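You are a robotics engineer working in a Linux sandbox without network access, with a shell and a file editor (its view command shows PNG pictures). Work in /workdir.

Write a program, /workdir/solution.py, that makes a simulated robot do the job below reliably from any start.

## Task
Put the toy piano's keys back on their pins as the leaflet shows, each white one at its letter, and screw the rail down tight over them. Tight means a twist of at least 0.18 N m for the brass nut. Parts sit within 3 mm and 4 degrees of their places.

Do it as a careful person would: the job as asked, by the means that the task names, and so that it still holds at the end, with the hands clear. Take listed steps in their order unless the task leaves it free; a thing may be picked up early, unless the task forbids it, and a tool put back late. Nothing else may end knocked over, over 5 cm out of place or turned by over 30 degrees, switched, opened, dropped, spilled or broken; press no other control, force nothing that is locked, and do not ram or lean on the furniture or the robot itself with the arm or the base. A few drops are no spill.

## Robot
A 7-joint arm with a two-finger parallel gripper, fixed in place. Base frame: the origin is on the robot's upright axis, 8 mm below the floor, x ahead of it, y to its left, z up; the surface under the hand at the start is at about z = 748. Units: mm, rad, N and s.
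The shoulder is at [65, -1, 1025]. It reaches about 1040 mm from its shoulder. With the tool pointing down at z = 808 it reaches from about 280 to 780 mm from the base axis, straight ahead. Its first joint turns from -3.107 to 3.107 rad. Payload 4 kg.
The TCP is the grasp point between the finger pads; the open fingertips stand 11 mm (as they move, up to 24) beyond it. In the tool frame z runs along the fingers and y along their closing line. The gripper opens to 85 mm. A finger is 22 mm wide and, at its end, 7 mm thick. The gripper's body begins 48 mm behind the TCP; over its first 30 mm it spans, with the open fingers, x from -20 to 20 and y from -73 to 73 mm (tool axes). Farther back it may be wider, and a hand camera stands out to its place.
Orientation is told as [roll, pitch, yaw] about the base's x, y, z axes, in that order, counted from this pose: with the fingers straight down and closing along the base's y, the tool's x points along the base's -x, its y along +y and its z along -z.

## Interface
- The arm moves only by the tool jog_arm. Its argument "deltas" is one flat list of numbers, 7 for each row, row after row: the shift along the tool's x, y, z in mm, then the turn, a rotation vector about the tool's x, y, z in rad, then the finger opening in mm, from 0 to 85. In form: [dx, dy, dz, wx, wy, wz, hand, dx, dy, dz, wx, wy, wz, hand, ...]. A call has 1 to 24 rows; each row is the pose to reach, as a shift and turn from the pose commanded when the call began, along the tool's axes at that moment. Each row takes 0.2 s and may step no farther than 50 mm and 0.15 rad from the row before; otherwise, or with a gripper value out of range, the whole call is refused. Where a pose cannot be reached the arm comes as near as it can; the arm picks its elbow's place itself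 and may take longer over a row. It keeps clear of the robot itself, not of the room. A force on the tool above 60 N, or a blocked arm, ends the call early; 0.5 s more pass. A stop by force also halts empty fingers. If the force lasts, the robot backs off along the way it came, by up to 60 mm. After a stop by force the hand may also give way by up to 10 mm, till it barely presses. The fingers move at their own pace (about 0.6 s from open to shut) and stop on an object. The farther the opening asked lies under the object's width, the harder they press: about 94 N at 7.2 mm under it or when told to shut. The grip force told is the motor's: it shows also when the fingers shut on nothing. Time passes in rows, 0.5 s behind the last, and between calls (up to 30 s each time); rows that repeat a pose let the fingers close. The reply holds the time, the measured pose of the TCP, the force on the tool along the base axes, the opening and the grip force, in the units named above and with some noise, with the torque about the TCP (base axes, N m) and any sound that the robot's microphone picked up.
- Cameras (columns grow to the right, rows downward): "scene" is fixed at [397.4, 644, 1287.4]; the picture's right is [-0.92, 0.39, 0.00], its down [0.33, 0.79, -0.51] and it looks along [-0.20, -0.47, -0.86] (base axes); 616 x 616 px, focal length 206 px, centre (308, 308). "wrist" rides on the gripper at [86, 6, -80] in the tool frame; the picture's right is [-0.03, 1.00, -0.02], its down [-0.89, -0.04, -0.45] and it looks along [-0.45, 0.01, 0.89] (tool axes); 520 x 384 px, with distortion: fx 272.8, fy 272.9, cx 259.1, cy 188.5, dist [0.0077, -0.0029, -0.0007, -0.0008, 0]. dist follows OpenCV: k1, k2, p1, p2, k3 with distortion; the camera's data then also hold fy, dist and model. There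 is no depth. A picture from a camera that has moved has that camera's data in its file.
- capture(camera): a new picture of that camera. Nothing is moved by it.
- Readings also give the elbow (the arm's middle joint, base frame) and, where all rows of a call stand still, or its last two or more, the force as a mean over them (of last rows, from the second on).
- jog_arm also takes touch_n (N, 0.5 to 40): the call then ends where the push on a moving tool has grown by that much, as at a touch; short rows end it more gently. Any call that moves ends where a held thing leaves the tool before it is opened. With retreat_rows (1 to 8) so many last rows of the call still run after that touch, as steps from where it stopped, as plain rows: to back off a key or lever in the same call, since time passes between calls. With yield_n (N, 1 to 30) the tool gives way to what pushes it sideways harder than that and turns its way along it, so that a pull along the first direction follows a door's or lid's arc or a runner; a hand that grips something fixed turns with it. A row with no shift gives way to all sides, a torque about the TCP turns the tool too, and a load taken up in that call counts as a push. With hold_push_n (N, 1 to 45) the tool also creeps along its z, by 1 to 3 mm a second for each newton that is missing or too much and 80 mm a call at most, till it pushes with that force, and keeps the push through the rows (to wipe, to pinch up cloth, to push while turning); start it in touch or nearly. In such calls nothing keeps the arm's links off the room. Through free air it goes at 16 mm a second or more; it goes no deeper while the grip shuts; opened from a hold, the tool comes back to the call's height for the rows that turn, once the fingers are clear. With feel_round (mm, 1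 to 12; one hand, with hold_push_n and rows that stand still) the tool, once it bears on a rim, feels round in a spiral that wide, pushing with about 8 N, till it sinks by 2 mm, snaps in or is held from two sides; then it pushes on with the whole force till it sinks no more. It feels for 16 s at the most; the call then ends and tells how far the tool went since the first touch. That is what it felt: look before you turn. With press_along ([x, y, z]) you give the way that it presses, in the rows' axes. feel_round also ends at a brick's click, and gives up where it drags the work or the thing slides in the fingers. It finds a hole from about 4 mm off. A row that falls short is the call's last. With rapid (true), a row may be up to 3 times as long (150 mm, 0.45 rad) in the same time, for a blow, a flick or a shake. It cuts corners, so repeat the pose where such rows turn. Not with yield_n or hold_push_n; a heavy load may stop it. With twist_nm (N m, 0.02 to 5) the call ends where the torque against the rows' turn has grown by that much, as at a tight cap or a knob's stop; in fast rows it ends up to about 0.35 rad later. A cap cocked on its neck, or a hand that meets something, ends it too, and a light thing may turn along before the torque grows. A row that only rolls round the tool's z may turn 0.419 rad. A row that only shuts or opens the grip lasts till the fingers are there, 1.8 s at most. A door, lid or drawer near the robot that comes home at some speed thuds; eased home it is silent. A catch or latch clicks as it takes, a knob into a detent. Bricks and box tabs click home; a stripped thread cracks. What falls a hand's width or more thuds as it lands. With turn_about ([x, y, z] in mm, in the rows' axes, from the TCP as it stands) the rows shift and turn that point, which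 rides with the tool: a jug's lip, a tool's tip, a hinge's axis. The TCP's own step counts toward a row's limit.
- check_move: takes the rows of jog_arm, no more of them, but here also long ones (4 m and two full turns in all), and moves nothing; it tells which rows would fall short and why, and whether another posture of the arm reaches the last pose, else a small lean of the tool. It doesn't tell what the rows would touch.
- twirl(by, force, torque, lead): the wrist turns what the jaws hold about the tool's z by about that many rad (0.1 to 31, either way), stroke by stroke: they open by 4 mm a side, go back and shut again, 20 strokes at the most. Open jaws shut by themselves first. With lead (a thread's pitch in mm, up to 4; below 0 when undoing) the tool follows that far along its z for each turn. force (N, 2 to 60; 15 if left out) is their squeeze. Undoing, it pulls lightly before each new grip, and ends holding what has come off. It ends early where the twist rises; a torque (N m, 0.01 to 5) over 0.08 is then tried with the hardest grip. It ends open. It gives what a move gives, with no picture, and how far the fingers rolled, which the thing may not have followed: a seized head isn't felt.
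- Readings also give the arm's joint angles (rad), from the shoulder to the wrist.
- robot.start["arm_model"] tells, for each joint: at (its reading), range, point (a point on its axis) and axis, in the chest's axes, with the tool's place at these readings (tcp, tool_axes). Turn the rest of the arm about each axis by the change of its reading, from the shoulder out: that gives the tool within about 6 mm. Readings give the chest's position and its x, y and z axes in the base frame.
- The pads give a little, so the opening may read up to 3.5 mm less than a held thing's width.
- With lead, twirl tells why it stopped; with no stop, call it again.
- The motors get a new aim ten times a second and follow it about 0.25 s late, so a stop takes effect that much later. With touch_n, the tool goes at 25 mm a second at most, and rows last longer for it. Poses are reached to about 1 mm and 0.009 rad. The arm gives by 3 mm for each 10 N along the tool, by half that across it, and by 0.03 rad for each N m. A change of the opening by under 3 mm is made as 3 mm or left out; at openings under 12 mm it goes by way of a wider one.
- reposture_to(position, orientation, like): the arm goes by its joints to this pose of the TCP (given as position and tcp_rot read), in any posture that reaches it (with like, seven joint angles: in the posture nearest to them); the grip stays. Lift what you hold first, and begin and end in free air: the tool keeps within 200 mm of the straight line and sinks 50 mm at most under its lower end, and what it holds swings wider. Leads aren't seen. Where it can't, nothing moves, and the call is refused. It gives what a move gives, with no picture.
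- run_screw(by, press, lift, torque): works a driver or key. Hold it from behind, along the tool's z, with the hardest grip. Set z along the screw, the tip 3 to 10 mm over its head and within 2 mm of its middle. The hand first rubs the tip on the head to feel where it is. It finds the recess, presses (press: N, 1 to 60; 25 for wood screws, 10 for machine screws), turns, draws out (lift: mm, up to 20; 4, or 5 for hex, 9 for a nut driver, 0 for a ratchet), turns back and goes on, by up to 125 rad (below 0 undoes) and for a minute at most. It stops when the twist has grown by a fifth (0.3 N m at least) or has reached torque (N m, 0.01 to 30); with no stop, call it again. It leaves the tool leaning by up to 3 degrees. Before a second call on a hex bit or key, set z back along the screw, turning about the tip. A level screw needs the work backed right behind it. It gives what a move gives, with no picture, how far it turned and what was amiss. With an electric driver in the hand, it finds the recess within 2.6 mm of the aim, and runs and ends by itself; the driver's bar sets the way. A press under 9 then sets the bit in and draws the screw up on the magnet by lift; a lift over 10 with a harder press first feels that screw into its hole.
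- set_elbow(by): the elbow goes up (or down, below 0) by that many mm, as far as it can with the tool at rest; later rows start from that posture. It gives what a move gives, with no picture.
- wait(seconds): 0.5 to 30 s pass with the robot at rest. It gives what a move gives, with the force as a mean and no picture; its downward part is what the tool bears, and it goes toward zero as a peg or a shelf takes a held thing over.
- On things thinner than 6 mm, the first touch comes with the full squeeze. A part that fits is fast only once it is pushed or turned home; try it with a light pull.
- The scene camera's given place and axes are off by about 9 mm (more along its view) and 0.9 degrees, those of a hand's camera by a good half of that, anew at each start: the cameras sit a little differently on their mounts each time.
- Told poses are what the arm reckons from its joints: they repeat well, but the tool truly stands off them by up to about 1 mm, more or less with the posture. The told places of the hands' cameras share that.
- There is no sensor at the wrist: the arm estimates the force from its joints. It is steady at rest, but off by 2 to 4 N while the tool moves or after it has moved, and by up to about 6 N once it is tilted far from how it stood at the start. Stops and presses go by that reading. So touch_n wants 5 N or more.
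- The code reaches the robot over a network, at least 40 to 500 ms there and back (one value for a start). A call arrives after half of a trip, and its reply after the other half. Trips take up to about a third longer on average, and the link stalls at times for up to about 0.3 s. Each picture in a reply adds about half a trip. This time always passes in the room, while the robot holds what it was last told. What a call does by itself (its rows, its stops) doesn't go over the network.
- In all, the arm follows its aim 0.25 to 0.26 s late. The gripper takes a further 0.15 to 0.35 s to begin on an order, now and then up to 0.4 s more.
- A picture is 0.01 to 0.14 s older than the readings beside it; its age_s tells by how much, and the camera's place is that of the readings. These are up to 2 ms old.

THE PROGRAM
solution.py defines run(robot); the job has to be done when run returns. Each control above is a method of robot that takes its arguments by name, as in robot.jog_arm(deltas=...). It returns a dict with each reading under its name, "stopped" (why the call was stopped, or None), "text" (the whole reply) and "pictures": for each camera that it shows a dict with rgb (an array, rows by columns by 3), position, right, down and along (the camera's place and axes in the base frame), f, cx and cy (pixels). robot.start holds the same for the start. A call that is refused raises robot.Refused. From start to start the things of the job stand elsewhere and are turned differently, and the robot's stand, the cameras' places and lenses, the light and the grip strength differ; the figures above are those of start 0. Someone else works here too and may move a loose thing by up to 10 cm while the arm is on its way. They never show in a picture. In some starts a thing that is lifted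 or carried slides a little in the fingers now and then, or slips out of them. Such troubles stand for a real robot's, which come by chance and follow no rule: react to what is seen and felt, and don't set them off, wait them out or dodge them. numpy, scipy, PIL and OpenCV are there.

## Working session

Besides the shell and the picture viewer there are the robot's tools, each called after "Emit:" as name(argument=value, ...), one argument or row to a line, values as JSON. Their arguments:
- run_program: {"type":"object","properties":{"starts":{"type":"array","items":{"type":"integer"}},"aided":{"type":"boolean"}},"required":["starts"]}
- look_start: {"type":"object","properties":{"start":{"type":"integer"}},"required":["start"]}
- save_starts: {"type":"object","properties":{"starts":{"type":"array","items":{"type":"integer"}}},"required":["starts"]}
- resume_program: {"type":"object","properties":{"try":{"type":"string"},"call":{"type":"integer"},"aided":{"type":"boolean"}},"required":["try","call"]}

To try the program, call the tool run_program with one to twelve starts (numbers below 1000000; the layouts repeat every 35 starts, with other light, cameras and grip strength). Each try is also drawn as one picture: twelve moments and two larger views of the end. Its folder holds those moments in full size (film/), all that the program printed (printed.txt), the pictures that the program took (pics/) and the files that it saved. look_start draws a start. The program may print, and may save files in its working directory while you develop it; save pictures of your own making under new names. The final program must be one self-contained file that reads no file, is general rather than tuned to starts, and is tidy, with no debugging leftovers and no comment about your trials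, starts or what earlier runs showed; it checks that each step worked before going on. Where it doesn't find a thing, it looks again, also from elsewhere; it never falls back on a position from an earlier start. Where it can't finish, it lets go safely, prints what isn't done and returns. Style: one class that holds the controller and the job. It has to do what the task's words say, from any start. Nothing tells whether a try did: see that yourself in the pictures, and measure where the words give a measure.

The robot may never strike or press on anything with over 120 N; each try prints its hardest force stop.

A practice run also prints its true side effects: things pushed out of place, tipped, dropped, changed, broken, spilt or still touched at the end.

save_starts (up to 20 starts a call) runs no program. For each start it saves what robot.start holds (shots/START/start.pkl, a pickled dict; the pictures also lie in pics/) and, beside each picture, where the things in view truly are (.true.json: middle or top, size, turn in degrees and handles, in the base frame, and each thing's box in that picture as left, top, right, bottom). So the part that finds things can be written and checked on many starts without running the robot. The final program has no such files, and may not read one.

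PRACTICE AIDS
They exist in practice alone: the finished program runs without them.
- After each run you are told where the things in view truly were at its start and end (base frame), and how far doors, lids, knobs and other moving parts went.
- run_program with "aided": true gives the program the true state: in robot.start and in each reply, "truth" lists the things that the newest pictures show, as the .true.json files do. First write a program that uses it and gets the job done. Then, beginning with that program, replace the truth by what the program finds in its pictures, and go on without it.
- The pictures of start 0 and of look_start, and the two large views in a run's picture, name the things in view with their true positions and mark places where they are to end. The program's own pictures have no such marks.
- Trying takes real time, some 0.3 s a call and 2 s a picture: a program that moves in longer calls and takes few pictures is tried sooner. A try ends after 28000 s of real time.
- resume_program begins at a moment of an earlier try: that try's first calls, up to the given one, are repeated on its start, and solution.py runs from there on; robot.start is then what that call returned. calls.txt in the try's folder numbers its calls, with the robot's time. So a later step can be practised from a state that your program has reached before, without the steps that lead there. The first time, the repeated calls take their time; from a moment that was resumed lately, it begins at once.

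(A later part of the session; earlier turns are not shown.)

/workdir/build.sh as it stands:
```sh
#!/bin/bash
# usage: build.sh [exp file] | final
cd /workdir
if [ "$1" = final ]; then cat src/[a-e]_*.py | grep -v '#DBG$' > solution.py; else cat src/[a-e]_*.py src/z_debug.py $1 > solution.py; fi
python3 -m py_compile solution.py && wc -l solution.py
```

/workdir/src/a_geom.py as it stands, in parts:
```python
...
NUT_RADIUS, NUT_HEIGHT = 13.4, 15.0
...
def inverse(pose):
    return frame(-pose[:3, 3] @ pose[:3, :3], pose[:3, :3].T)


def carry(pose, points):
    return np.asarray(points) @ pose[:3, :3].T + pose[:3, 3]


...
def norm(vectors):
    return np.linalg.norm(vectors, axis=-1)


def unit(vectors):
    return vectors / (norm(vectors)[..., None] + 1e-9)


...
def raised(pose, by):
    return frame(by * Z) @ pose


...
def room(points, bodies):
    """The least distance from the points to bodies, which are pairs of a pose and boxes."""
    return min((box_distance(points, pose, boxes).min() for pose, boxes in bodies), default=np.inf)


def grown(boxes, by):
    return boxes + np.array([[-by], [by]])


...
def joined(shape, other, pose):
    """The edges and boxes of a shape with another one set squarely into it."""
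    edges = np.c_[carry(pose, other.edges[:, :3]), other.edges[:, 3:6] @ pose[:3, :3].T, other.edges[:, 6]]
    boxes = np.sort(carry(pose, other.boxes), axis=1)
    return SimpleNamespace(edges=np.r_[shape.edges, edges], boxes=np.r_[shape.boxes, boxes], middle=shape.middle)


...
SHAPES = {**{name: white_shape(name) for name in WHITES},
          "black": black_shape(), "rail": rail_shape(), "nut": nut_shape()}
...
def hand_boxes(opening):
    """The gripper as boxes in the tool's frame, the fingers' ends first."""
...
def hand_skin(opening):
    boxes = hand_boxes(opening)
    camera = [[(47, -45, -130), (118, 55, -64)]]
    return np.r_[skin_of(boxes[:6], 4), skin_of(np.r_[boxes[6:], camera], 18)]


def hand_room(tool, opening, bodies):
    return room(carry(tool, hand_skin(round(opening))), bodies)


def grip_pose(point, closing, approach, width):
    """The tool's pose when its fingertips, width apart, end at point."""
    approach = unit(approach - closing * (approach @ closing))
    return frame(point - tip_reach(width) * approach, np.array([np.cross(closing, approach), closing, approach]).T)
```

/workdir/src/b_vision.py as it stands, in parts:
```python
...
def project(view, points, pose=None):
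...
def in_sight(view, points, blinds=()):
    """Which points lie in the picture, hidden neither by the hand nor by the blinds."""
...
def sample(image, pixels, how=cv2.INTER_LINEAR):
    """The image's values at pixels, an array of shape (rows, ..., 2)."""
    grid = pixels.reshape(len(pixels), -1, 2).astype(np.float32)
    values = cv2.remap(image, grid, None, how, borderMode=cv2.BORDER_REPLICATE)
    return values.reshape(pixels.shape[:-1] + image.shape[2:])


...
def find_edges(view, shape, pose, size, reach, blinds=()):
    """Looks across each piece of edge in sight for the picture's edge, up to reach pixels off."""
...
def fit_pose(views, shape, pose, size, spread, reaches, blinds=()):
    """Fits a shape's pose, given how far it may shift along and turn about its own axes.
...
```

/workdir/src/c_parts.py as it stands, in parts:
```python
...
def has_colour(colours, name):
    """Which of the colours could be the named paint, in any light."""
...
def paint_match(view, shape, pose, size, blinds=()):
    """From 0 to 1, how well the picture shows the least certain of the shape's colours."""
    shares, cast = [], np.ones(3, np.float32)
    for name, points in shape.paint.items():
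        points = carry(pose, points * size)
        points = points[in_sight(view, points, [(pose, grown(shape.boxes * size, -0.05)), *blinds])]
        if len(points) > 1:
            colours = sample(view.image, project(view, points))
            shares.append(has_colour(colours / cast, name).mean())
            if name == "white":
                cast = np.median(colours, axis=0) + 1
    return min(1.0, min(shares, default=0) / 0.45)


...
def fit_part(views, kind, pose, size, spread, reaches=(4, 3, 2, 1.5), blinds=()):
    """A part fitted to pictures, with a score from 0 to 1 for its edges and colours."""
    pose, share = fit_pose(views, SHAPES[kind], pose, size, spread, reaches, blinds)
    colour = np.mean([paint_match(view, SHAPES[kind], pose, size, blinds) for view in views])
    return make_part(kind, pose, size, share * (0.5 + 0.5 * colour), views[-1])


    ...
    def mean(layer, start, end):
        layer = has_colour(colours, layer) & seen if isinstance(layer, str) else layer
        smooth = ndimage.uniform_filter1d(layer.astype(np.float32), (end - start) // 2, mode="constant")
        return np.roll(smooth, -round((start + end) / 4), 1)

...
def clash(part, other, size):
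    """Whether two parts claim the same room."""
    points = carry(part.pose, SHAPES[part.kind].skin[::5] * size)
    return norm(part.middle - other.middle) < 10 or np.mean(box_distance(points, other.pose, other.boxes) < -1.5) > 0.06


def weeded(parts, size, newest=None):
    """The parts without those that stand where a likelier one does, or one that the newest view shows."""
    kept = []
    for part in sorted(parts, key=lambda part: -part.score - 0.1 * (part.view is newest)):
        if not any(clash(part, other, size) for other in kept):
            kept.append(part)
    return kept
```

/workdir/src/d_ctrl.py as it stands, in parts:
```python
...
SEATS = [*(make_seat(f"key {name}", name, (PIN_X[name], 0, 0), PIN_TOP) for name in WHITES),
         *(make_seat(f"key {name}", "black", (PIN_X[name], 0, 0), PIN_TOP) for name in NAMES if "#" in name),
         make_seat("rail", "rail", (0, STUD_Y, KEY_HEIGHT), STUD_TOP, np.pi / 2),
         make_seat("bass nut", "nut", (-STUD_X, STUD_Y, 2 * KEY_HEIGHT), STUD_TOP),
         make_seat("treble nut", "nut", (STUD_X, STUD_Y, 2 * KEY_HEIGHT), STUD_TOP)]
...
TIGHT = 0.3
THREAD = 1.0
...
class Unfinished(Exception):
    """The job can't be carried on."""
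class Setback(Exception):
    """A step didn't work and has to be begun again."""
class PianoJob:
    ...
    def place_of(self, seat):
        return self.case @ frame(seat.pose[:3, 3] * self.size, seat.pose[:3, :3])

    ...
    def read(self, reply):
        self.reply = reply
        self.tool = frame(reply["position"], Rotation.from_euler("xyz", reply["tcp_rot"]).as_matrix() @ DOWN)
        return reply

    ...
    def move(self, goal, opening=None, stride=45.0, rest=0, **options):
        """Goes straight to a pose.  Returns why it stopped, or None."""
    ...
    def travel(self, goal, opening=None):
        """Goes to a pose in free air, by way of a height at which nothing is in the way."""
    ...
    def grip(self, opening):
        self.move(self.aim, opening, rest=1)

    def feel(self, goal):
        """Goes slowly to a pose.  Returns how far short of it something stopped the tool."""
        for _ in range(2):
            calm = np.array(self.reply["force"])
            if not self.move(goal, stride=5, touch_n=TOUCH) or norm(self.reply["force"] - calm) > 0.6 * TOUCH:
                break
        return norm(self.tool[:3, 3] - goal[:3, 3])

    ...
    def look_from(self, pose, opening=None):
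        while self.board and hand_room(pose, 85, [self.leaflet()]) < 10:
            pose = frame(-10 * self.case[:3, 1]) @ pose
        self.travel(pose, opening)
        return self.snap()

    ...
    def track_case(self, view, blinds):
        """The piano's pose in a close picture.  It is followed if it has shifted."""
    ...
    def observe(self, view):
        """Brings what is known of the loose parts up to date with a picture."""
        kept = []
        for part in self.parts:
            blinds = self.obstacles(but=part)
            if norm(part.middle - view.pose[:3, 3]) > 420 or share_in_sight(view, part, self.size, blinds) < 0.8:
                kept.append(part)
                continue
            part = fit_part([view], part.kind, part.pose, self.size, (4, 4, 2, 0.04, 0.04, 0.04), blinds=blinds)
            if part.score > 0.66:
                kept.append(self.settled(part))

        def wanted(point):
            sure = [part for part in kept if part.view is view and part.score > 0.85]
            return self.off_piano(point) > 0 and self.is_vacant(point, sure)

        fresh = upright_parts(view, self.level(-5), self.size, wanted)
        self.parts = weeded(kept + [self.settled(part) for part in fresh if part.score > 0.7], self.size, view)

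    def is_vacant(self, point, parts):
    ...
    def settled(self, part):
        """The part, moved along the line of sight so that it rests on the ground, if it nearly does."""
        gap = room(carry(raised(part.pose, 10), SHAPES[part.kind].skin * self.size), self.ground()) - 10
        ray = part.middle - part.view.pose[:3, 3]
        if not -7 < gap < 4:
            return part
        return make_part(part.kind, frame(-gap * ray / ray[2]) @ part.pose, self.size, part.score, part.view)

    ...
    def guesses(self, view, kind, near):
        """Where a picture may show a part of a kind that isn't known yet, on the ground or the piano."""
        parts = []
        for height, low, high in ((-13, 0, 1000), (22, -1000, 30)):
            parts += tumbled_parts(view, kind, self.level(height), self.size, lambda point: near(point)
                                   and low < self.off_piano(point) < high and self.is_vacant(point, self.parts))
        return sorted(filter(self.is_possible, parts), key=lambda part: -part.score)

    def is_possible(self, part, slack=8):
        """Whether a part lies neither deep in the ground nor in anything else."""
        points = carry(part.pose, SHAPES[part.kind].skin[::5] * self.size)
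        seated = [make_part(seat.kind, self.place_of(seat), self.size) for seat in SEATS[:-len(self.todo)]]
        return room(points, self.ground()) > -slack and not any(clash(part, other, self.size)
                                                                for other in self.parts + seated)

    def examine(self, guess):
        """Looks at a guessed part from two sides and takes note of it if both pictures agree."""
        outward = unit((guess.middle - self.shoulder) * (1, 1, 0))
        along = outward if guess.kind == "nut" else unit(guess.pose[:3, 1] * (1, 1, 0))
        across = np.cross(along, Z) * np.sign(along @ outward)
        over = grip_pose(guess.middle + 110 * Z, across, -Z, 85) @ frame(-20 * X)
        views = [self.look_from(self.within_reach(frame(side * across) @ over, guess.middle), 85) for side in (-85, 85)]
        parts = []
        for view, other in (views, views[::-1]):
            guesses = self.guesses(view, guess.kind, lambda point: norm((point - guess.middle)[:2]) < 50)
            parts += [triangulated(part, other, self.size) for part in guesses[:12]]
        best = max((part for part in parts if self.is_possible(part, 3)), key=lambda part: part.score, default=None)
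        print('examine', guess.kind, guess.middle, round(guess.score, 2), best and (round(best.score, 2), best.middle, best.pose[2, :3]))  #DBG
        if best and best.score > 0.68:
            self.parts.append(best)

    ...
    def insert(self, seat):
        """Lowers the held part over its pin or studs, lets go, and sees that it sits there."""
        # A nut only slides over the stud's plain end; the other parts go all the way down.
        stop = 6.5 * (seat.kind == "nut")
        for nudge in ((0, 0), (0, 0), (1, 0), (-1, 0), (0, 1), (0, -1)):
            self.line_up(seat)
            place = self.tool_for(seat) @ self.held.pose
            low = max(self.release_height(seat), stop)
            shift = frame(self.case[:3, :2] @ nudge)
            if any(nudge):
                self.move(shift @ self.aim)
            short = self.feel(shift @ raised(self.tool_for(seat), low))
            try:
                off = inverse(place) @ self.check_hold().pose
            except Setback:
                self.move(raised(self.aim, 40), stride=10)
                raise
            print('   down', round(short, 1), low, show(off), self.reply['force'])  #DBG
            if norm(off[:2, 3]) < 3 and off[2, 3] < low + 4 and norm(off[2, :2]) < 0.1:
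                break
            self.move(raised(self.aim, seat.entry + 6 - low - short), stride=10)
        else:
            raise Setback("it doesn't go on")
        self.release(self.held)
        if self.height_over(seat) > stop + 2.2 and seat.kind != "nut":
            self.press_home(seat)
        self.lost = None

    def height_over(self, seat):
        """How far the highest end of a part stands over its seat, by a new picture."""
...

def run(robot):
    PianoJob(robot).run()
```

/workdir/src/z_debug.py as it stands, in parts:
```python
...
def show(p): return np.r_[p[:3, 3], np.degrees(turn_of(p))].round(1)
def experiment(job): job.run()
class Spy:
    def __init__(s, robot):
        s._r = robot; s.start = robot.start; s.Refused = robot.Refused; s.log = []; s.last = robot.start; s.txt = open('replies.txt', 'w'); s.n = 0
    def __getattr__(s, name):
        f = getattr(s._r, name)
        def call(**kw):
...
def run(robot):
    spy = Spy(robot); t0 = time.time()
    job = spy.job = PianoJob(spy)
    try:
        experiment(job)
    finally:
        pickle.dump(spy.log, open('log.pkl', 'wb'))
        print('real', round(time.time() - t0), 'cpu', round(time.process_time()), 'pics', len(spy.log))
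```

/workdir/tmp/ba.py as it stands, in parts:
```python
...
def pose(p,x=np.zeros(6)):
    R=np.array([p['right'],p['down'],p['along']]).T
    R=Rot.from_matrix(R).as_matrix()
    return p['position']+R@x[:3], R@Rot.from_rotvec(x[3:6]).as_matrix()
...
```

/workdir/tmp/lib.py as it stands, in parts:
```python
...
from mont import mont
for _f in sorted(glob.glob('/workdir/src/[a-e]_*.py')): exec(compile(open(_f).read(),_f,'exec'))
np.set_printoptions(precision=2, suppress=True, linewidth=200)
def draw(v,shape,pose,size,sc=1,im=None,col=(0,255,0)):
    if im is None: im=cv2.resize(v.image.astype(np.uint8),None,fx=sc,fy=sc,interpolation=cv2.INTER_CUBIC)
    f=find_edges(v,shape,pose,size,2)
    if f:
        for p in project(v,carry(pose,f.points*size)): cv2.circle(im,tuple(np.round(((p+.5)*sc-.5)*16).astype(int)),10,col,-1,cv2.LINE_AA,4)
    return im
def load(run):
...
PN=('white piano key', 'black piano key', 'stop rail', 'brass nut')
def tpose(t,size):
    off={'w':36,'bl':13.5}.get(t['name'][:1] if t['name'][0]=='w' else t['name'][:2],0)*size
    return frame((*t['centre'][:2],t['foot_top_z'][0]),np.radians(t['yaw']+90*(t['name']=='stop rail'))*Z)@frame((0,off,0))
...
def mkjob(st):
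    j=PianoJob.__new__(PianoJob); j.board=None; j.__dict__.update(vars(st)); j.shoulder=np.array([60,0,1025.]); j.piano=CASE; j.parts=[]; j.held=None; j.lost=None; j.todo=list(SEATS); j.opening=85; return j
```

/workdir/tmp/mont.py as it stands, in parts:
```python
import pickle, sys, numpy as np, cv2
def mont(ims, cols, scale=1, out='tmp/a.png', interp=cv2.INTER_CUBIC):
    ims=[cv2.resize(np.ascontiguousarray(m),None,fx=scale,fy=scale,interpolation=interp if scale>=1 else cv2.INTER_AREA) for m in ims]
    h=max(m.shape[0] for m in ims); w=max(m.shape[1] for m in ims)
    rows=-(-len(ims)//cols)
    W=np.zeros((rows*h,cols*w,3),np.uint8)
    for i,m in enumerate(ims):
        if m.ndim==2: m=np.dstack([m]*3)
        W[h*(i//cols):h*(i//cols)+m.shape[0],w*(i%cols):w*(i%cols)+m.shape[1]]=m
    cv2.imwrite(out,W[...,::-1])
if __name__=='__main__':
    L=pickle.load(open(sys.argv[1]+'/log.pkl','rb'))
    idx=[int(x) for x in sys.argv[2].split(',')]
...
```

View /workdir/tmp/a.png

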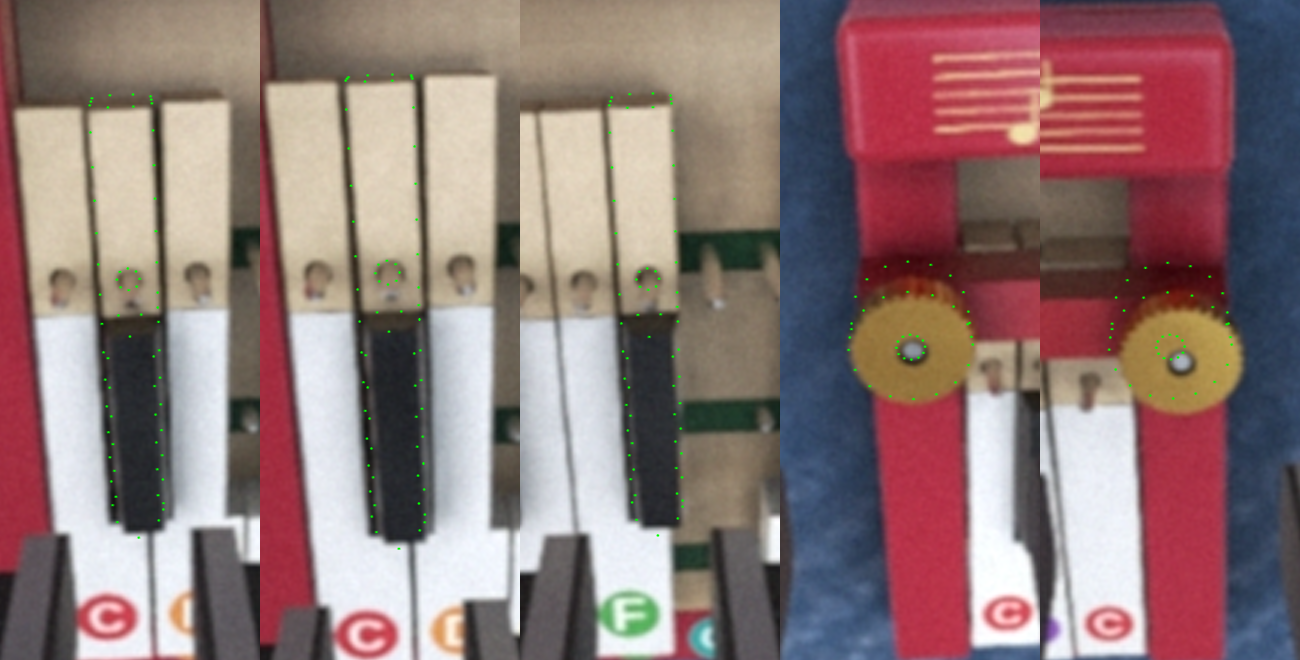

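```bash
cd /workdir && cat >> tmp/lib.py <<'EOF'
def crop(v,pt,half,sc,im=None):
    if im is None: im=cv2.resize(v.image.astype(np.uint8),None,fx=sc,fy=sc,interpolation=cv2.INTER_CUBIC)
    p=np.clip(((project(v,pt)+.5)*sc).astype(int),0,np.array(im.shape[1::-1])); im=cv2.copyMakeBorder(im,600,600,600,600,0)
    return im[p[1]-half[1]+600:p[1]+half[1]+600,p[0]-half[0]+600:p[0]+half[0]+600].copy()
def label(im,t): cv2.putText(im,str(t),(3,14),0,.5,(0,0,0),3); cv2.putText(im,str(t),(3,14),0,.5,(255,255,0),1); return im
EOF
cat > tmp/t5.py <<'EOF'
exec(open('tmp/lib.py').read())
V,st=load('012_start0')
for i in (13,14,15,16):
    print(i,[(t['centre'],t['yaw'],t['foot_top_z']) for t in V[i].l['truth'] if t['name']==PN[0] and norm(np.array(t['centre'][:2])-(245,570))<40])
print(V[14].l['truth'][0].keys(), set(t['name'] for v in V for t in v.l['truth']))
ims=[crop(V[i],np.array([250,575,770.]),(200,200),2) for i in (14,15)]
c=[]
for i,v in enumerate(V):
    if v.l['cam']!='wrist': continue
    for t in v.l['truth']:
        if t['name']==PN[1] and t['centre'][2]<775:
            p=tpose(t,st.size); e=carry(inverse(p),v.pose[:3,3])
            if in_sight(v,carry(p,SHAPES['black'].skin*st.size)).all(): c.append((abs(e[0])/norm(e)**2,i,p,e))
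c.sort(key=lambda x:-x[0])
for s,i,p,e in c[:8:2]:
    p=fit_pose([V[i]],SHAPES['black'],p,st.size,(1,1,.1,.001,.001,.01),(2,1.5))[0]
    ims.append(label(crop(V[i],carry(p,[0,-15,14]),(200,200),5,draw(V[i],SHAPES['black'],p,st.size,5)),(i,e.round())))
mont(ims,3)
EOF
python3 tmp/t5.py
```

```text
13 [([254.0, 579.0, 766.0], 133.0, [757.0, 775.0])]
14 [([254.0, 579.0, 766.0], 133.0, [757.0, 775.0])]
15 [([229.0, 563.0, 766.0], 133.0, [757.0, 775.0])]
16 [([229.0, 563.0, 766.0], 133.0, [757.0, 775.0])]
dict_keys(['name', 'centre', 'size', 'yaw', 'tilt', 'foot_top_z']) {'brass nut', 'white piano key', 'stop rail', 'black piano key'}
```

View /workdir/tmp/a.png

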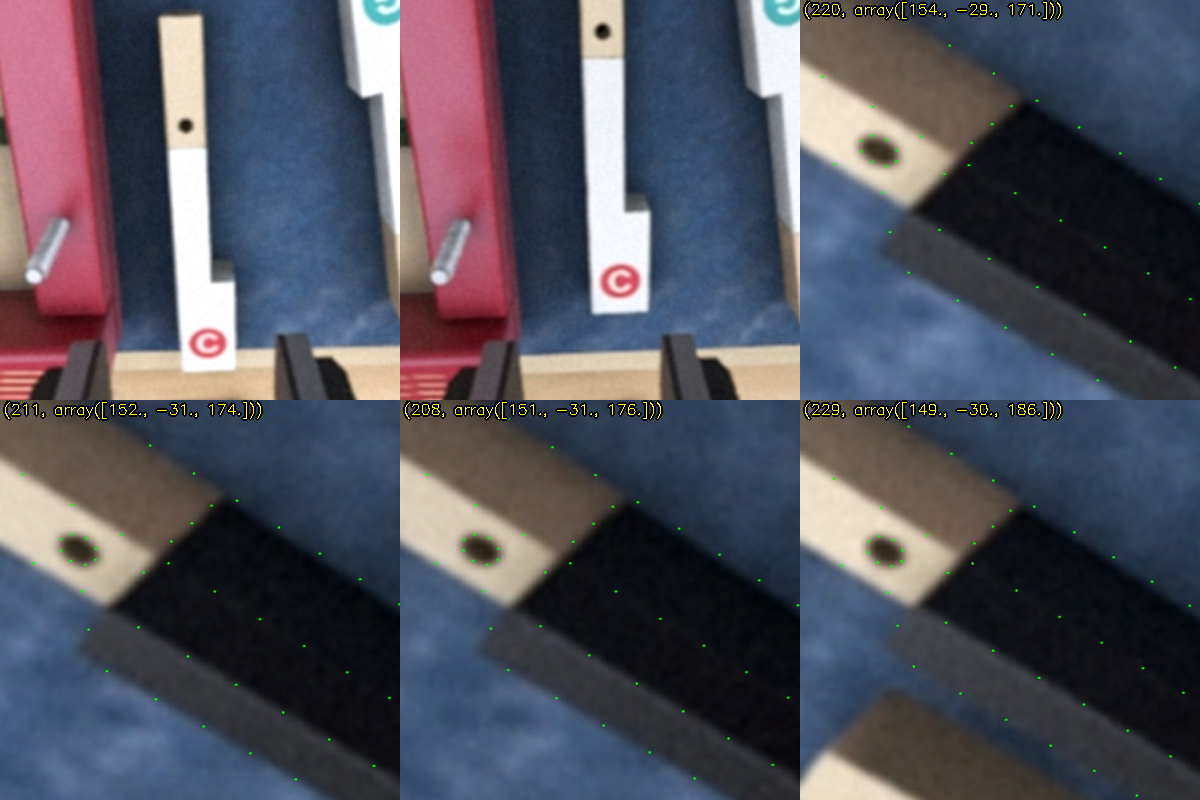

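```bash
cd /workdir && cat > tmp/t5.py <<'EOF'
exec(open('tmp/lib.py').read())
import collections
V,st=load('012_start0')
print(st.size,{(t['name'],tuple(t['size'])) for t in V[9].l['truth']+V[12].l['truth']})
A=pickle.load(open('tmp/all.pkl','rb'))
for s in (1,4,6,8,9,11,14):
    T=json.load(open(glob.glob(f'shots/{s}/pics/*scene.true.json')[0])); T=T if isinstance(T,list) else T['things']
    print(s,{(t['name'][:4],tuple(t['size'])) for t in T if t['name']!=PN[0]})
for kind,name in (('black',PN[1]),('nut',PN[3])):
  sh=SHAPES[kind]; res=collections.defaultdict(list)
  for i,v in enumerate(V):
    if v.l['cam']!='wrist' or i<8: continue
    for t in v.l['truth']:
        if t['name']==name and t['centre'][2]<775:
            p=tpose(t,st.size); e=carry(inverse(p),v.pose[:3,3])
            if norm(e)<260 and in_sight(v,carry(p,sh.skin*st.size)).all():
                p=fit_pose([v],sh,p,st.size,(1,1,.1,.001,.001,.01),(2,1.5))[0]
                f=find_edges(v,sh,p,st.size,3)
                P=carry(p,f.points*st.size); base=project(v,P)
                J=np.array([((project(v,P+p[:3,k]*st.size)-base)*f.normals).sum(1) for k in range(3)]).T
                for k,idx in enumerate(f.index): res[idx].append((*J[k],f.shift[k],f.weight[k]))
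  groups=collections.defaultdict(list)
  for idx,r in res.items():
    e=sh.edges[idx]; d=np.abs(unit(e[3:6])); 
    key=tuple(None if d[k]>.99 else round(e[k],1) for k in range(3)) if kind=='black' and norm(e[:2])>3 else ('ring',round(norm(e[:2]),1),e[2],e[6])
    groups[key]+=r
  for k,r in groups.items():
    r=np.array(r); ok=r[:,4]>.2; q=r[ok]; w=np.ones(len(q))
    for _ in range(8):
        x=np.linalg.solve((q[:,:3].T*w)@q[:,:3]+np.eye(3)*.3,(q[:,:3].T*w)@q[:,3]); w=1/(1+((q[:,:3]@x-q[:,3])/.5)**2)
    print([None if a is None else str(a) for a in k],len(r),round(ok.mean(),2),round((ok&(abs(r[:,3])<.8)).mean(),2),x.round(1),round(w.mean(),2) if len(w) else 0)
EOF
python3 tmp/t5.py
```

```text
0.9726357372523279 {('brass nut', (25.0, 24.0, 15.0)), ('black piano key', (12.0, 94.0, 28.0)), ('stop rail', (231.0, 16.0, 17.0)), ('white piano key', (22.0, 138.0, 17.0))}
1 {('bras', (25.0, 24.0, 15.0)), ('blac', (12.0, 94.0, 28.0)), ('stop', (233.0, 16.0, 18.0))}
4 {('bras', (25.0, 24.0, 15.0)), ('blac', (12.0, 95.0, 28.0)), ('stop', (233.0, 16.0, 18.0))}
6 {('bras', (25.0, 24.0, 15.0)), ('blac', (12.0, 94.0, 28.0)), ('stop', (231.0, 16.0, 17.0))}
8 {('stop', (229.0, 15.0, 17.0)), ('blac', (12.0, 93.0, 28.0)), ('bras', (25.0, 24.0, 14.0))}
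9 {('bras', (25.0, 24.0, 15.0)), ('blac', (12.0, 94.0, 28.0)), ('stop', (232.0, 16.0, 18.0))}
11 {('stop', (226.0, 15.0, 17.0)), ('blac', (12.0, 92.0, 28.0)), ('bras', (25.0, 23.0, 14.0))}
14 {('bras', (25.0, 24.0, 15.0)), ('blac', (12.0, 94.0, 28.0)), ('stop', (233.0, 16.0, 18.0))}
['6.1', None, '0.0'] 322 0.99 0.71 [0.  0.  0.8] 0.67
[None, '35.0', '0.0'] 30 1.0 1.0 [0.  0.2 0.8] 0.9
['6.1', None, '18.0'] 404 0.88 0.69 [ 0.1  0.  -0.2] 0.69
[None, '35.0', '18.0'] 60 1.0 1.0 [-0.   0.1  0. ] 0.94
['-6.1', None, '18.0'] 280 0.98 0.81 [-0.2  0.  -0.1] 0.72
['6.1', '-61.6', None] 75 1.0 0.76 [-0.6  0.1  0. ] 0.78
['6.1', '35.0', None] 87 1.0 0.89 [ 0.1 -0.   0. ] 0.82
['-6.1', '35.0', None] 49 1.0 0.94 [0.2 0.2 0. ] 0.81
[None, '-58.6', '29.0'] 30 1.0 0.47 [-0.   0.1 -1.1] 0.73
['4.7', None, '29.0'] 210 0.98 0.76 [-0.3  0.  -0.6] 0.7
[None, '-8.4', '29.0'] 30 1.0 0.77 [-0.   0.1  0.1] 0.61
['-4.7', None, '29.0'] 210 1.0 0.86 [0.1 0.  0.1] 0.73
['6.1', '-8.1', None] 75 1.0 0.93 [-0.  -0.4 -0. ] 0.83
[None, '-8.1', '18.0'] 50 1.0 1.0 [ 0.  -0.   0.2] 0.89
['ring', '2.4', '18.0', '0.0'] 240 1.0 0.98 [-0.1 -0.1 -0. ] 0.84
[None, '-61.6', '0.0'] 2 1.0 0.5 [-0.   0.2  0. ] 0.63
[None, '-61.6', '18.0'] 24 1.0 0.75 [0.  0.2 0.5] 0.63
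['-6.1', '-61.6', None] 9 1.0 0.67 [ 0.4 -0.5  0. ] 0.59
['-6.1', None, '0.0'] 28 0.96 0.75 [-0.2  0.   0.7] 0.71
['-6.1', '-8.1', None] 6 1.0 1.0 [ 0.3 -0.2 -0. ] 0.91
['ring', '13.4', '0.0', '0.0'] 48 0.96 0.42 [-0.6 -0.3 -0.2] 0.43
['ring', '0.0', '10.65', '-13.4'] 5 1.0 0.8 [-0.4  0.   0. ] 0.73
['ring', '13.4', '15.0', '0.0'] 96 1.0 1.0 [ 0.   0.1 -0. ] 0.9
['ring', '3.1', '15.0', '0.0'] 72 1.0 1.0 [ 0.  -0.1  0.1] 0.75
['ring', '0.0', '4.35', '-13.4'] 4 1.0 0.5 [0.5 0.  0. ] 0.53
['ring', '0.0', '4.35', '13.4'] 3 1.0 0.67 [-0.4 -0.2  0. ] 0.69
['ring', '0.0', '10.65', '13.4'] 4 1.0 1.0 [ 0.3 -0.   0. ] 0.99
```

```bash
cd /workdir && cat > tmp/t5.py <<'EOF'
exec(open('tmp/lib.py').read())
V,st=load('012_start0')
n=0
for i in range(60,200):
    v=V[i]
    if 'examine' not in v.l['tag']: continue
    j=mkjob(SimpleNamespace(**v.l['state']))
    for s in SEATS[:8]: j.piano=joined(j.piano,SHAPES[s.kind],s.pose)
    seat=SEATS[8]; pl=j.place_of(seat); e=carry(inverse(pl),v.pose[:3,3])
    if not in_sight(v,carry(pl,SHAPES['black'].skin*j.size)).all(): continue
    blinds=[(j.case,j.piano.boxes*j.size)]
    out=[]
    for h in (0,3,6,9):
        p=fit_part([v],'black',raised(pl,h),j.size,(0.3,0.3,3,0.04,0.02,0.01),(3,2,1.5),blinds)
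        out.append((round(float(carry(inverse(pl)@p.pose,p.boxes[0]*Y)[:,2].max()),1),round(float(p.score),2)))
    print(i,e.round(),out); n+=1
    if n>13: break
EOF
python3 tmp/t5.py
```

```text
63 [-20.  54. 224.] [(0.8, 0.71), (1.9, 0.66), (5.7, 0.55), (12.0, 0.66)]
64 [150.  61. 225.] [(0.0, 0.78), (1.9, 0.51), (8.6, 0.44), (9.5, 0.36)]
65 [-96.  51. 234.] [(1.7, 0.66), (1.9, 0.64), (4.3, 0.64), (7.8, 0.38)]
66 [ 75.  53. 235.] [(-0.9, 0.74), (3.2, 0.64), (6.9, 0.53), (8.9, 0.42)]
67 [-55.  58. 237.] [(1.7, 0.67), (2.3, 0.68), (3.7, 0.71), (7.0, 0.51)]
68 [115.  53. 238.] [(-0.8, 0.79), (2.0, 0.54), (5.1, 0.54), (12.9, 0.52)]
69 [-67.  61. 229.] [(1.7, 0.67), (2.0, 0.67), (4.3, 0.61), (6.9, 0.5)]
70 [103.  57. 229.] [(-0.0, 0.78), (2.5, 0.52), (4.4, 0.55), (11.5, 0.37)]
72 [-58.  56. 235.] [(1.6, 0.65), (2.2, 0.67), (4.7, 0.73), (8.5, 0.55)]
73 [111.  60. 236.] [(-0.1, 0.79), (1.9, 0.64), (5.1, 0.47), (11.3, 0.37)]
74 [-16.  59. 229.] [(0.6, 0.67), (2.1, 0.66), (8.2, 0.58), (12.5, 0.53)]
75 [154.  52. 230.] [(-0.2, 0.8), (1.8, 0.52), (8.3, 0.42), (9.8, 0.43)]
76 [-67.  59. 228.] [(2.0, 0.69), (2.4, 0.68), (5.6, 0.55), (6.8, 0.48)]
77 [103.  57. 229.] [(-0.3, 0.8), (2.9, 0.51), (5.0, 0.51), (12.3, 0.36)]
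```

```bash
cd /workdir && cat > tmp/ed.py <<'EOF'
import sys
def sub(f,a,b):
    f='/workdir/src/'+f; s=open(f).read()
    assert s.count(a)==1,(f,s.count(a),a[:70]); open(f,'w').write(s.replace(a,b))
def between(f,a,z,b):
    f='/workdir/src/'+f; s=open(f).read()
    assert s.count(a)==1,(f,s.count(a),a[:70]); i=s.index(a); j=s.index(z,i+1) if z else len(s); open(f,'w').write(s[:i]+b+s[j:])
A,B,C,D,ZD='a_geom.py','b_vision.py','c_parts.py','d_ctrl.py','z_debug.py'
EOF
python3 - <<'EOF'
exec(open('/workdir/tmp/ed.py').read())
sub(A,'''    return room(carry(tool, hand_skin(round(opening))), bodies)
''','''    """The least distance between the hand and the bodies."""
    picks = np.indices((2, 2, 2)).reshape(3, -1).T
    corners = np.concatenate([carry(pose, boxes[:, picks, [0, 1, 2]].reshape(-1, 3)) for pose, boxes in bodies])
    return min(room(carry(tool, hand_skin(round(opening))), bodies), room(corners, [(tool, hand_boxes(opening))]))
''')
between(C,'    shares, cast = [], np.ones','    return min(1.0, min(shares','''    shares, cast, wood = [], np.ones(3, np.float32), 255
    for name, points in shape.paint.items():
        points = carry(pose, points * size)
        points = points[in_sight(view, points, [(pose, grown(shape.boxes * size, -0.05)), *blinds])]
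        if len(points) > 1:
            colours = sample(view.image, project(view, points))
            shares.append(has_colour(colours / cast, name).mean())
            if name == "wood":
                wood = colours[:, 0].mean()
            elif name == "white":
                cast = np.median(colours, axis=0) + 1
            elif name == "black":
                shares.append(colours[:, 0].mean() < 0.75 * wood)
''')
sub(D,'''        self.parts = weeded(kept + [self.settled(part) for part in fresh if part.score > 0.7], self.size, view)
''','''        kept += [self.settled(part) for part in fresh if part.score > 0.7]
        self.parts = weeded([part for part in kept if self.is_possible(part, [], 20)], self.size, view)
''')
sub(D,'''        return sorted(filter(self.is_possible, parts), key=lambda part: -part.score)

    def is_possible(self, part, slack=8):
        """Whether a part lies neither deep in the ground nor in anything else."""''','''        return sorted((part for part in parts if self.is_possible(part, self.parts, 8)), key=lambda part: -part.score)

    def is_possible(self, part, others, slack):
        """Whether a part lies neither deep in the ground nor in the others or a seated part."""''')
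sub(D,'''not any(clash(part, other, self.size)
                                                                for other in self.parts + seated)''','''not any(clash(part, other, self.size) for other in others + seated)''')
sub(D,'''        best = max((part for part in parts if self.is_possible(part, 3)), key=lambda part: part.score, default=None)
''','''        parts = [part for part in parts if self.is_possible(part, self.parts, 3)]
        best = max(parts, key=lambda part: part.score, default=None)
''')
between(D,'''        if self.height_over(seat) > stop + 2.2 and''','''

def run(robot)''','''        height, score = self.seen_in(seat)
        if seat.kind == "nut" and score < 0.6:
            raise Setback("it isn't on its stud")
        if seat.kind != "nut" and (score < 0.85 or height > 2) and not self.feels_home(seat):
            raise Setback("it isn't down in its place")
        self.lost = None

    def seen_in(self, seat):
        """By a new picture, how far a part's highest end stands over its seat, and how sure that is."""
        view, place = self.snap(), self.place_of(seat)
        blinds = [(self.case, self.piano.boxes * self.size)]
        fits = [fit_part([view], seat.kind, raised(place, height), self.size, (0.3, 0.3, 3, 0.04, 0.02, 0.01),
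                         (3, 2, 1.5), blinds) for height in (0, 3, 6, 9)]
        part = max(fits, key=lambda fit: fit.score)
        off = inverse(place) @ part.pose
        print('   seated', show(off), round(part.score, 2))  #DBG
        return carry(off, part.boxes[0] * Y)[:, 2].max(), part.score * (norm(off[:2, 3]) < 3)

    def feels_home(self, seat):
        """Presses lightly on a part with the shut fingers.  Tells whether its top is as high as it should be."""
        place, top = self.place_of(seat), SHAPES[seat.kind].boxes[:, 1, 2].max()
        heights = []
        for y in {"rail": (-80, 80), "black": (-21, -45), "nut": (0,)}.get(seat.kind, (-19, -85)):
            goal = grip_pose(carry(place, np.array([0, y, top]) * self.size), self.case[:3, 0], -Z, 0)
            if heights and seat.kind != "rail":
                self.move(raised(goal, 15))
            else:
                self.travel(raised(goal, 15), 0.0)
            self.feel(raised(goal, -7))
            heights.append((self.tool - goal)[2, 3])
            self.move(raised(goal, 15))
        print('   felt', np.round(heights, 1))  #DBG
        return np.abs(heights).max() < 2.2

    def twirl(self, seat, by):
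        """Turns the nut on its stud by some rad or till it stops.  Returns why it stopped, or None."""
        width = 2 * NUT_RADIUS * self.size
        hold = grip_pose(4 * Z, X, -Z, width)
        self.track_case(self.look_from(raised(self.place_of(seat) @ hold, 58), width + 8), [])
        goal = raised(self.place_of(seat) @ hold, np.clip(self.seen_in(seat)[0], 0, 7))
        self.move(raised(goal, 20), stride=20, rest=1)
        self.feel(goal)
        stopped, way = None, float(np.sign(by))
        while not stopped and by * way > 0.5:
            self.read(self.robot.twirl(by=way * min(31, abs(by)), torque=TIGHT, lead=way * THREAD))
            stopped, by = self.reply["stopped"], by - way * max(1.0, abs(self.reply["fingers rolled"]))
            print('   twirl', stopped, self.reply.get('fingers rolled'), show(inverse(self.place_of(seat)) @ self.tool)[:3])  #DBG
        self.aim = self.tool
        self.grip(width + 12)
        self.move(raised(self.aim, 30), stride=15)
        return stopped

    def tighten(self, seat):
        """Runs a nut down its stud till the twist and its height show that it is tight on the rail."""
        for _ in range(4):
            tight = "torque asked" in (self.twirl(seat, 90) or "")
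            if tight and self.feels_home(seat):
                return
            if tight:
                self.twirl(seat, -12)
        raise Unfinished(f"the {seat.name} doesn't get tight")
''')
sub(ZD,'''def experiment(job): job.run()
''','''def experiment(job): job.run()
_print, _dbg = print, open('dbg.txt', 'w')
def print(*a):
    _print(*a, file=_dbg, flush=True)
    if len(a) == 1: _print(str(a[0])[:90])
''')
sub(ZD,"print('real', round","_print('real', round")
EOF
cat > src/exp6.py <<'EOF'
def experiment(job):
    job.tighten = lambda seat: None
    n = [0]; old = job.snap
    def snap():
        n[0] += 1
        if n[0] > 165: raise Unfinished('too many pictures')
        return old()
    job.snap = snap
    job.run()
EOF
./build.sh src/exp6.py; grep -i "twirl" runs/012_start0/replies.txt | cut -c1-900 | sed -n '4,5p'; grep -o "sound[^ ]* [^=]*" runs/012_start0/replies.txt | sort | uniq -c; grep -n twirl runs/011*/calls.txt | cut -c1-120 | head
```

```text
1468 solution.py
822 twirl run/experiment/run/install/tighten {'by': 31, 'torque': 0.3, 'lead': 1.0} -> stopped=the twist at the wrist rose to the torque asked for clock=1417.0 position=[277.6, 540.1, 839.4] tcp_rot=[-0.005, 0.003, 3.04] force=[1.4, 2.5, -1.9] mean force=[1.21, 1.96, -1.64] wrist_torque=[-0.33, 0.21, -0.28] opening=36.8 grasp_force=0.1 joint angles=[1.22, 0.827, 0.065, 1.279, -0.054, 1.03, -1.25] elbow=[172.0, 288.9, 1309.1] fingers rolled=2.077 strokes=3 TEXT 0]] | fingers rolled: 2.077 | strokes: 3 | stopped: the twist at the wrist rose to the torque asked for
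829 twirl run/experiment/run/install/tighten {'by': 31, 'torque': 0.3, 'lead': 1.0} -> stopped=the twist at the wrist rose to the torque asked for clock=1436.3 position=[278.4, 540.1, 840.9] tcp_rot=[0.004, 0.002, -2.714] force=[1.2, 0.6, -2.5] mean force=[1.03, 0.47, -2.4] wrist_torque=[-0.07, 0.15, -0.24] opening=37.7 grasp_force=0.0 joint angles=[1.157, 0.834, -0.056, 1.262, 0.052, 1.047, -0.794] elbow=[190.1, 283.1, 1308.1] fingers rolled=0.175 strokes=2 TEXT 0]] | fingers rolled: 0.175 | strokes: 2 | stopped: the twist at the wrist rose to the torque asked for
runs/011_start0/calls.txt:50:50 133.1 s twirl
runs/011_start0/calls.txt:52:52 193.6 s twirl
runs/011_start0/calls.txt:54:54 254.7 s twirl
runs/011_start0/calls.txt:56:56 293.5 s twirl
runs/011_start3/calls.txt:50:50 111.0 s twirl
runs/011_start5/calls.txt:50:50 81.7 s twirl
```

Emit:
run_program(
  starts=[1,2,3],
  aided=true,
)

```text
start 1: the program ran to its end; ended at 434 s after 257 calls; force stops 0; side effects: toy key12 was dropped, not set down; picture: runs/013_start1/film.png
truly, at the start (base frame, mm): white piano key middle [670.0, 242.0, 762.0], turned 122.0 degrees; black piano key middle [189.0, 407.0, 767.0], turned 10.0 degrees; white piano key middle [558.0, 272.0, 762.0], turned -51.0 degrees; black piano key middle [117.0, 421.0, 767.0], turned 133.0 degrees; white piano key middle [599.0, 230.0, 762.0], turned 127.0 degrees; white piano key middle [185.0, 569.0, 762.0], turned 157.0 degrees; black piano key middle [60.0, 470.0, 767.0], turned -166.0 degrees; white piano key middle [233.0, 562.0, 762.0], turned 161.0 degrees; black piano key middle [419.0, 187.0, 767.0], turned -54.0 degrees; white piano key middle [527.0, 303.0, 762.0], turned -49.0 degrees; black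 piano key middle [465.0, 139.0, 767.0], turned 93.0 degrees; white piano key middle [131.0, 622.0, 762.0], turned 158.0 degrees; white piano key middle [266.0, 512.0, 762.0], turned -40.0 degrees; stop rail middle [260.0, 247.0, 762.0], turned 146.0 degrees; brass nut middle [735.0, 234.0, 751.0], turned 58.0 degrees; brass nut middle [666.0, 104.0, 751.0], turned -106.0 degrees
truly, at the end (base frame, mm): white piano key middle [303.0, 419.0, 779.0], turned -38.0 degrees; black piano key middle [189.0, 407.0, 767.0], turned 10.0 degrees; white piano key middle [321.0, 405.0, 779.0], turned -38.0 degrees; black piano key middle [117.0, 421.0, 767.0], turned 133.0 degrees; white piano key middle [340.0, 391.0, 779.0], turned -38.0 degrees; white piano key middle [358.0, 376.0, 779.0], turned -38.0 degrees; black piano key middle [60.0, 470.0, 767.0], turned -166.0 degrees; white piano key middle [376.0, 362.0, 779.0], turned -38.0 degrees; black piano key middle [420.0, 187.0, 767.0], turned -54.0 degrees; white piano key middle [394.0, 348.0, 779.0], turned -38.0 degrees; black piano key middle [465.0, 139.0, 767.0], turned 93.0 degrees; white piano key middle [136.0, 626.0, 755.0], turned -78.0 degrees; white piano key middle [266.0, 512.0, 762.0], turned -40.0 degrees; stop rail middle [260.0, 247.0, 762.0], turned 146.0 degrees; brass nut middle [735.0, 234.0, 751.0], turned 58.0 degrees; brass nut middle [666.0, 104.0, 751.0], turned -106.0 degrees
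key F: it slipped out of the fingers
key B: it slipped out of the fingers
key B: it is no longer where it was
key B: it is no longer where it was
key B: it is no longer where it was
key B: it is no longer where it was
key B: it is no longer where it was
key B: it is no longer where it was
key B: it is no longer where it was
key B: it is no longer where it was
key B: it is no longer where it was
Stopped: the key B can't be put in. Not done: key B, key high C, key C#, key D#, key F#, k
real 553 cpu 70 pics 83

start 2: the program ran to its end; ended at 971 s after 553 calls; force stops 0; side effects: none; picture: runs/013_start2/film.png
truly, at the start (base frame, mm): white piano key middle [523.0, 440.0, 762.0], turned 128.0 degrees; black piano key middle [165.0, 558.0, 767.0], turned -35.0 degrees; white piano key middle [566.0, 397.0, 762.0], turned 134.0 degrees; black piano key middle [134.0, 589.0, 767.0], turned 144.0 degrees; white piano key middle [252.0, 709.0, 762.0], turned 142.0 degrees; white piano key middle [153.0, 769.0, 762.0], turned -34.0 degrees; black piano key middle [81.0, 633.0, 767.0], turned -38.0 degrees; white piano key middle [609.0, 361.0, 762.0], turned 148.0 degrees; black piano key middle [438.0, 344.0, 767.0], turned -6.0 degrees; white piano key middle [663.0, 333.0, 762.0], turned 153.0 degrees; black piano key middle [491.0, 292.0, 767.0], turned -19.0 degrees; white piano key middle [283.0, 615.0, 762.0], turned 143.0 degrees; white piano key middle [201.0, 729.0, 762.0], turned 132.0 degrees; stop rail middle [263.0, 417.0, 762.0], turned -56.0 degrees; brass nut middle [583.0, 147.0, 751.0], turned 134.0 degrees; brass nut middle [659.0, 227.0, 751.0], turned -173.0 degrees
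truly, at the end (base frame, mm): white piano key middle [314.0, 564.0, 779.0], turned -41.0 degrees; black piano key middle [356.0, 557.0, 784.0], turned -40.0 degrees; white piano key middle [331.0, 550.0, 779.0], turned -41.0 degrees; black piano key middle [424.0, 497.0, 784.0], turned -41.0 degrees; white piano key middle [349.0, 535.0, 779.0], turned -41.0 degrees; white piano key middle [366.0, 521.0, 779.0], turned -41.0 degrees; black piano key middle [386.0, 532.0, 784.0], turned -42.0 degrees; white piano key middle [383.0, 506.0, 779.0], turned -41.0 degrees; black piano key middle [336.0, 575.0, 784.0], turned -41.0 degrees; white piano key middle [400.0, 491.0, 779.0], turned -41.0 degrees; black piano key middle [405.0, 515.0, 784.0], turned -41.0 degrees; white piano key middle [416.0, 477.0, 779.0], turned -41.0 degrees; white piano key middle [434.0, 462.0, 779.0], turned -41.0 degrees; stop rail middle [412.0, 558.0, 797.0], turned -41.0 degrees; yellow t-shirt middle [890.0, 191.0, 766.0], its own corners (two of the hem, then the upper outer ends) [[875.0, 138.0, 747.0], [888.0, 198.0, 746.0], [958.0, 176.0, 745.0], [774.0, 233.0, 746.0]], the middle of its top edge [893.0, 249.0, 746.0], 22% lying open
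bass nut: it isn't on its stud
treble nut: it is no longer where it was
treble nut: it is no longer where it was
treble nut: it is no longer where it was
treble nut: it is no longer where it was
Stopped: too many pictures. Not done: treble nut.
real 1400 cpu 108 pics 167

start 3: the program ran to its end; ended at 437 s after 226 calls; force stops 0; side effects: none; picture: runs/013_start3/film.png
truly, at the start (base frame, mm): white piano key middle [298.0, 672.0, 751.0], turned -35.0 degrees; black piano key middle [248.0, 466.0, 756.0], turned -35.0 degrees; white piano key middle [356.0, 586.0, 751.0], turned -52.0 degrees; black piano key middle [234.0, 498.0, 756.0], turned -35.0 degrees; white piano key middle [586.0, 291.0, 751.0], turned 126.0 degrees; white piano key middle [672.0, 212.0, 751.0], turned -73.0 degrees; black piano key middle [183.0, 533.0, 756.0], turned -56.0 degrees; white piano key middle [386.0, 534.0, 751.0], turned -59.0 degrees; black piano key middle [478.0, 198.0, 756.0], turned -71.0 degrees; white piano key middle [630.0, 261.0, 751.0], turned 126.0 degrees; black piano key middle [491.0, 134.0, 756.0], turned -100.0 degrees; white piano key middle [740.0, 190.0, 751.0], turned -74.0 degrees; white piano key middle [340.0, 632.0, 751.0], turned 138.0 degrees; stop rail middle [344.0, 295.0, 751.0], turned 138.0 degrees; brass nut middle [505.0, 54.0, 749.0], turned 9.0 degrees; brass nut middle [739.0, 99.0, 740.0], turned 107.0 degrees
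truly, at the end (base frame, mm): white piano key middle [394.0, 444.0, 768.0], turned -51.0 degrees; black piano key middle [248.0, 466.0, 756.0], turned -35.0 degrees; white piano key middle [408.0, 425.0, 768.0], turned -51.0 degrees; black piano key middle [234.0, 498.0, 756.0], turned -35.0 degrees; white piano key middle [592.0, 296.0, 751.0], turned 129.0 degrees; white piano key middle [672.0, 212.0, 751.0], turned -73.0 degrees; black piano key middle [183.0, 533.0, 756.0], turned -56.0 degrees; white piano key middle [386.0, 534.0, 751.0], turned -59.0 degrees; black piano key middle [478.0, 198.0, 756.0], turned -71.0 degrees; white piano key middle [630.0, 261.0, 751.0], turned 126.0 degrees; black piano key middle [491.0, 134.0, 756.0], turned -100.0 degrees; white piano key middle [740.0, 190.0, 751.0], turned -74.0 degrees; white piano key middle [340.0, 632.0, 751.0], turned 138.0 degrees; stop rail middle [344.0, 295.0, 751.0], turned 138.0 degrees; brass nut middle [505.0, 54.0, 749.0], turned 9.0 degrees; brass nut middle [739.0, 99.0, 740.0], turned 107.0 degrees
key D: it has to be taken another way
key E: it has to be taken another way
key E: it has to be taken another way
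key E: it has to be taken another way
key E: it has to be taken another way
key E: it has to be taken another way
key E: it has to be taken another way
key E: it has to be taken another way
key E: it has to be taken another way
key E: it has to be taken another way
key E: it has to be taken another way
Stopped: the key E can't be put in. Not done: key E, key F, key G, key A, key B, key high 
real 593 cpu 56 pics 46
```

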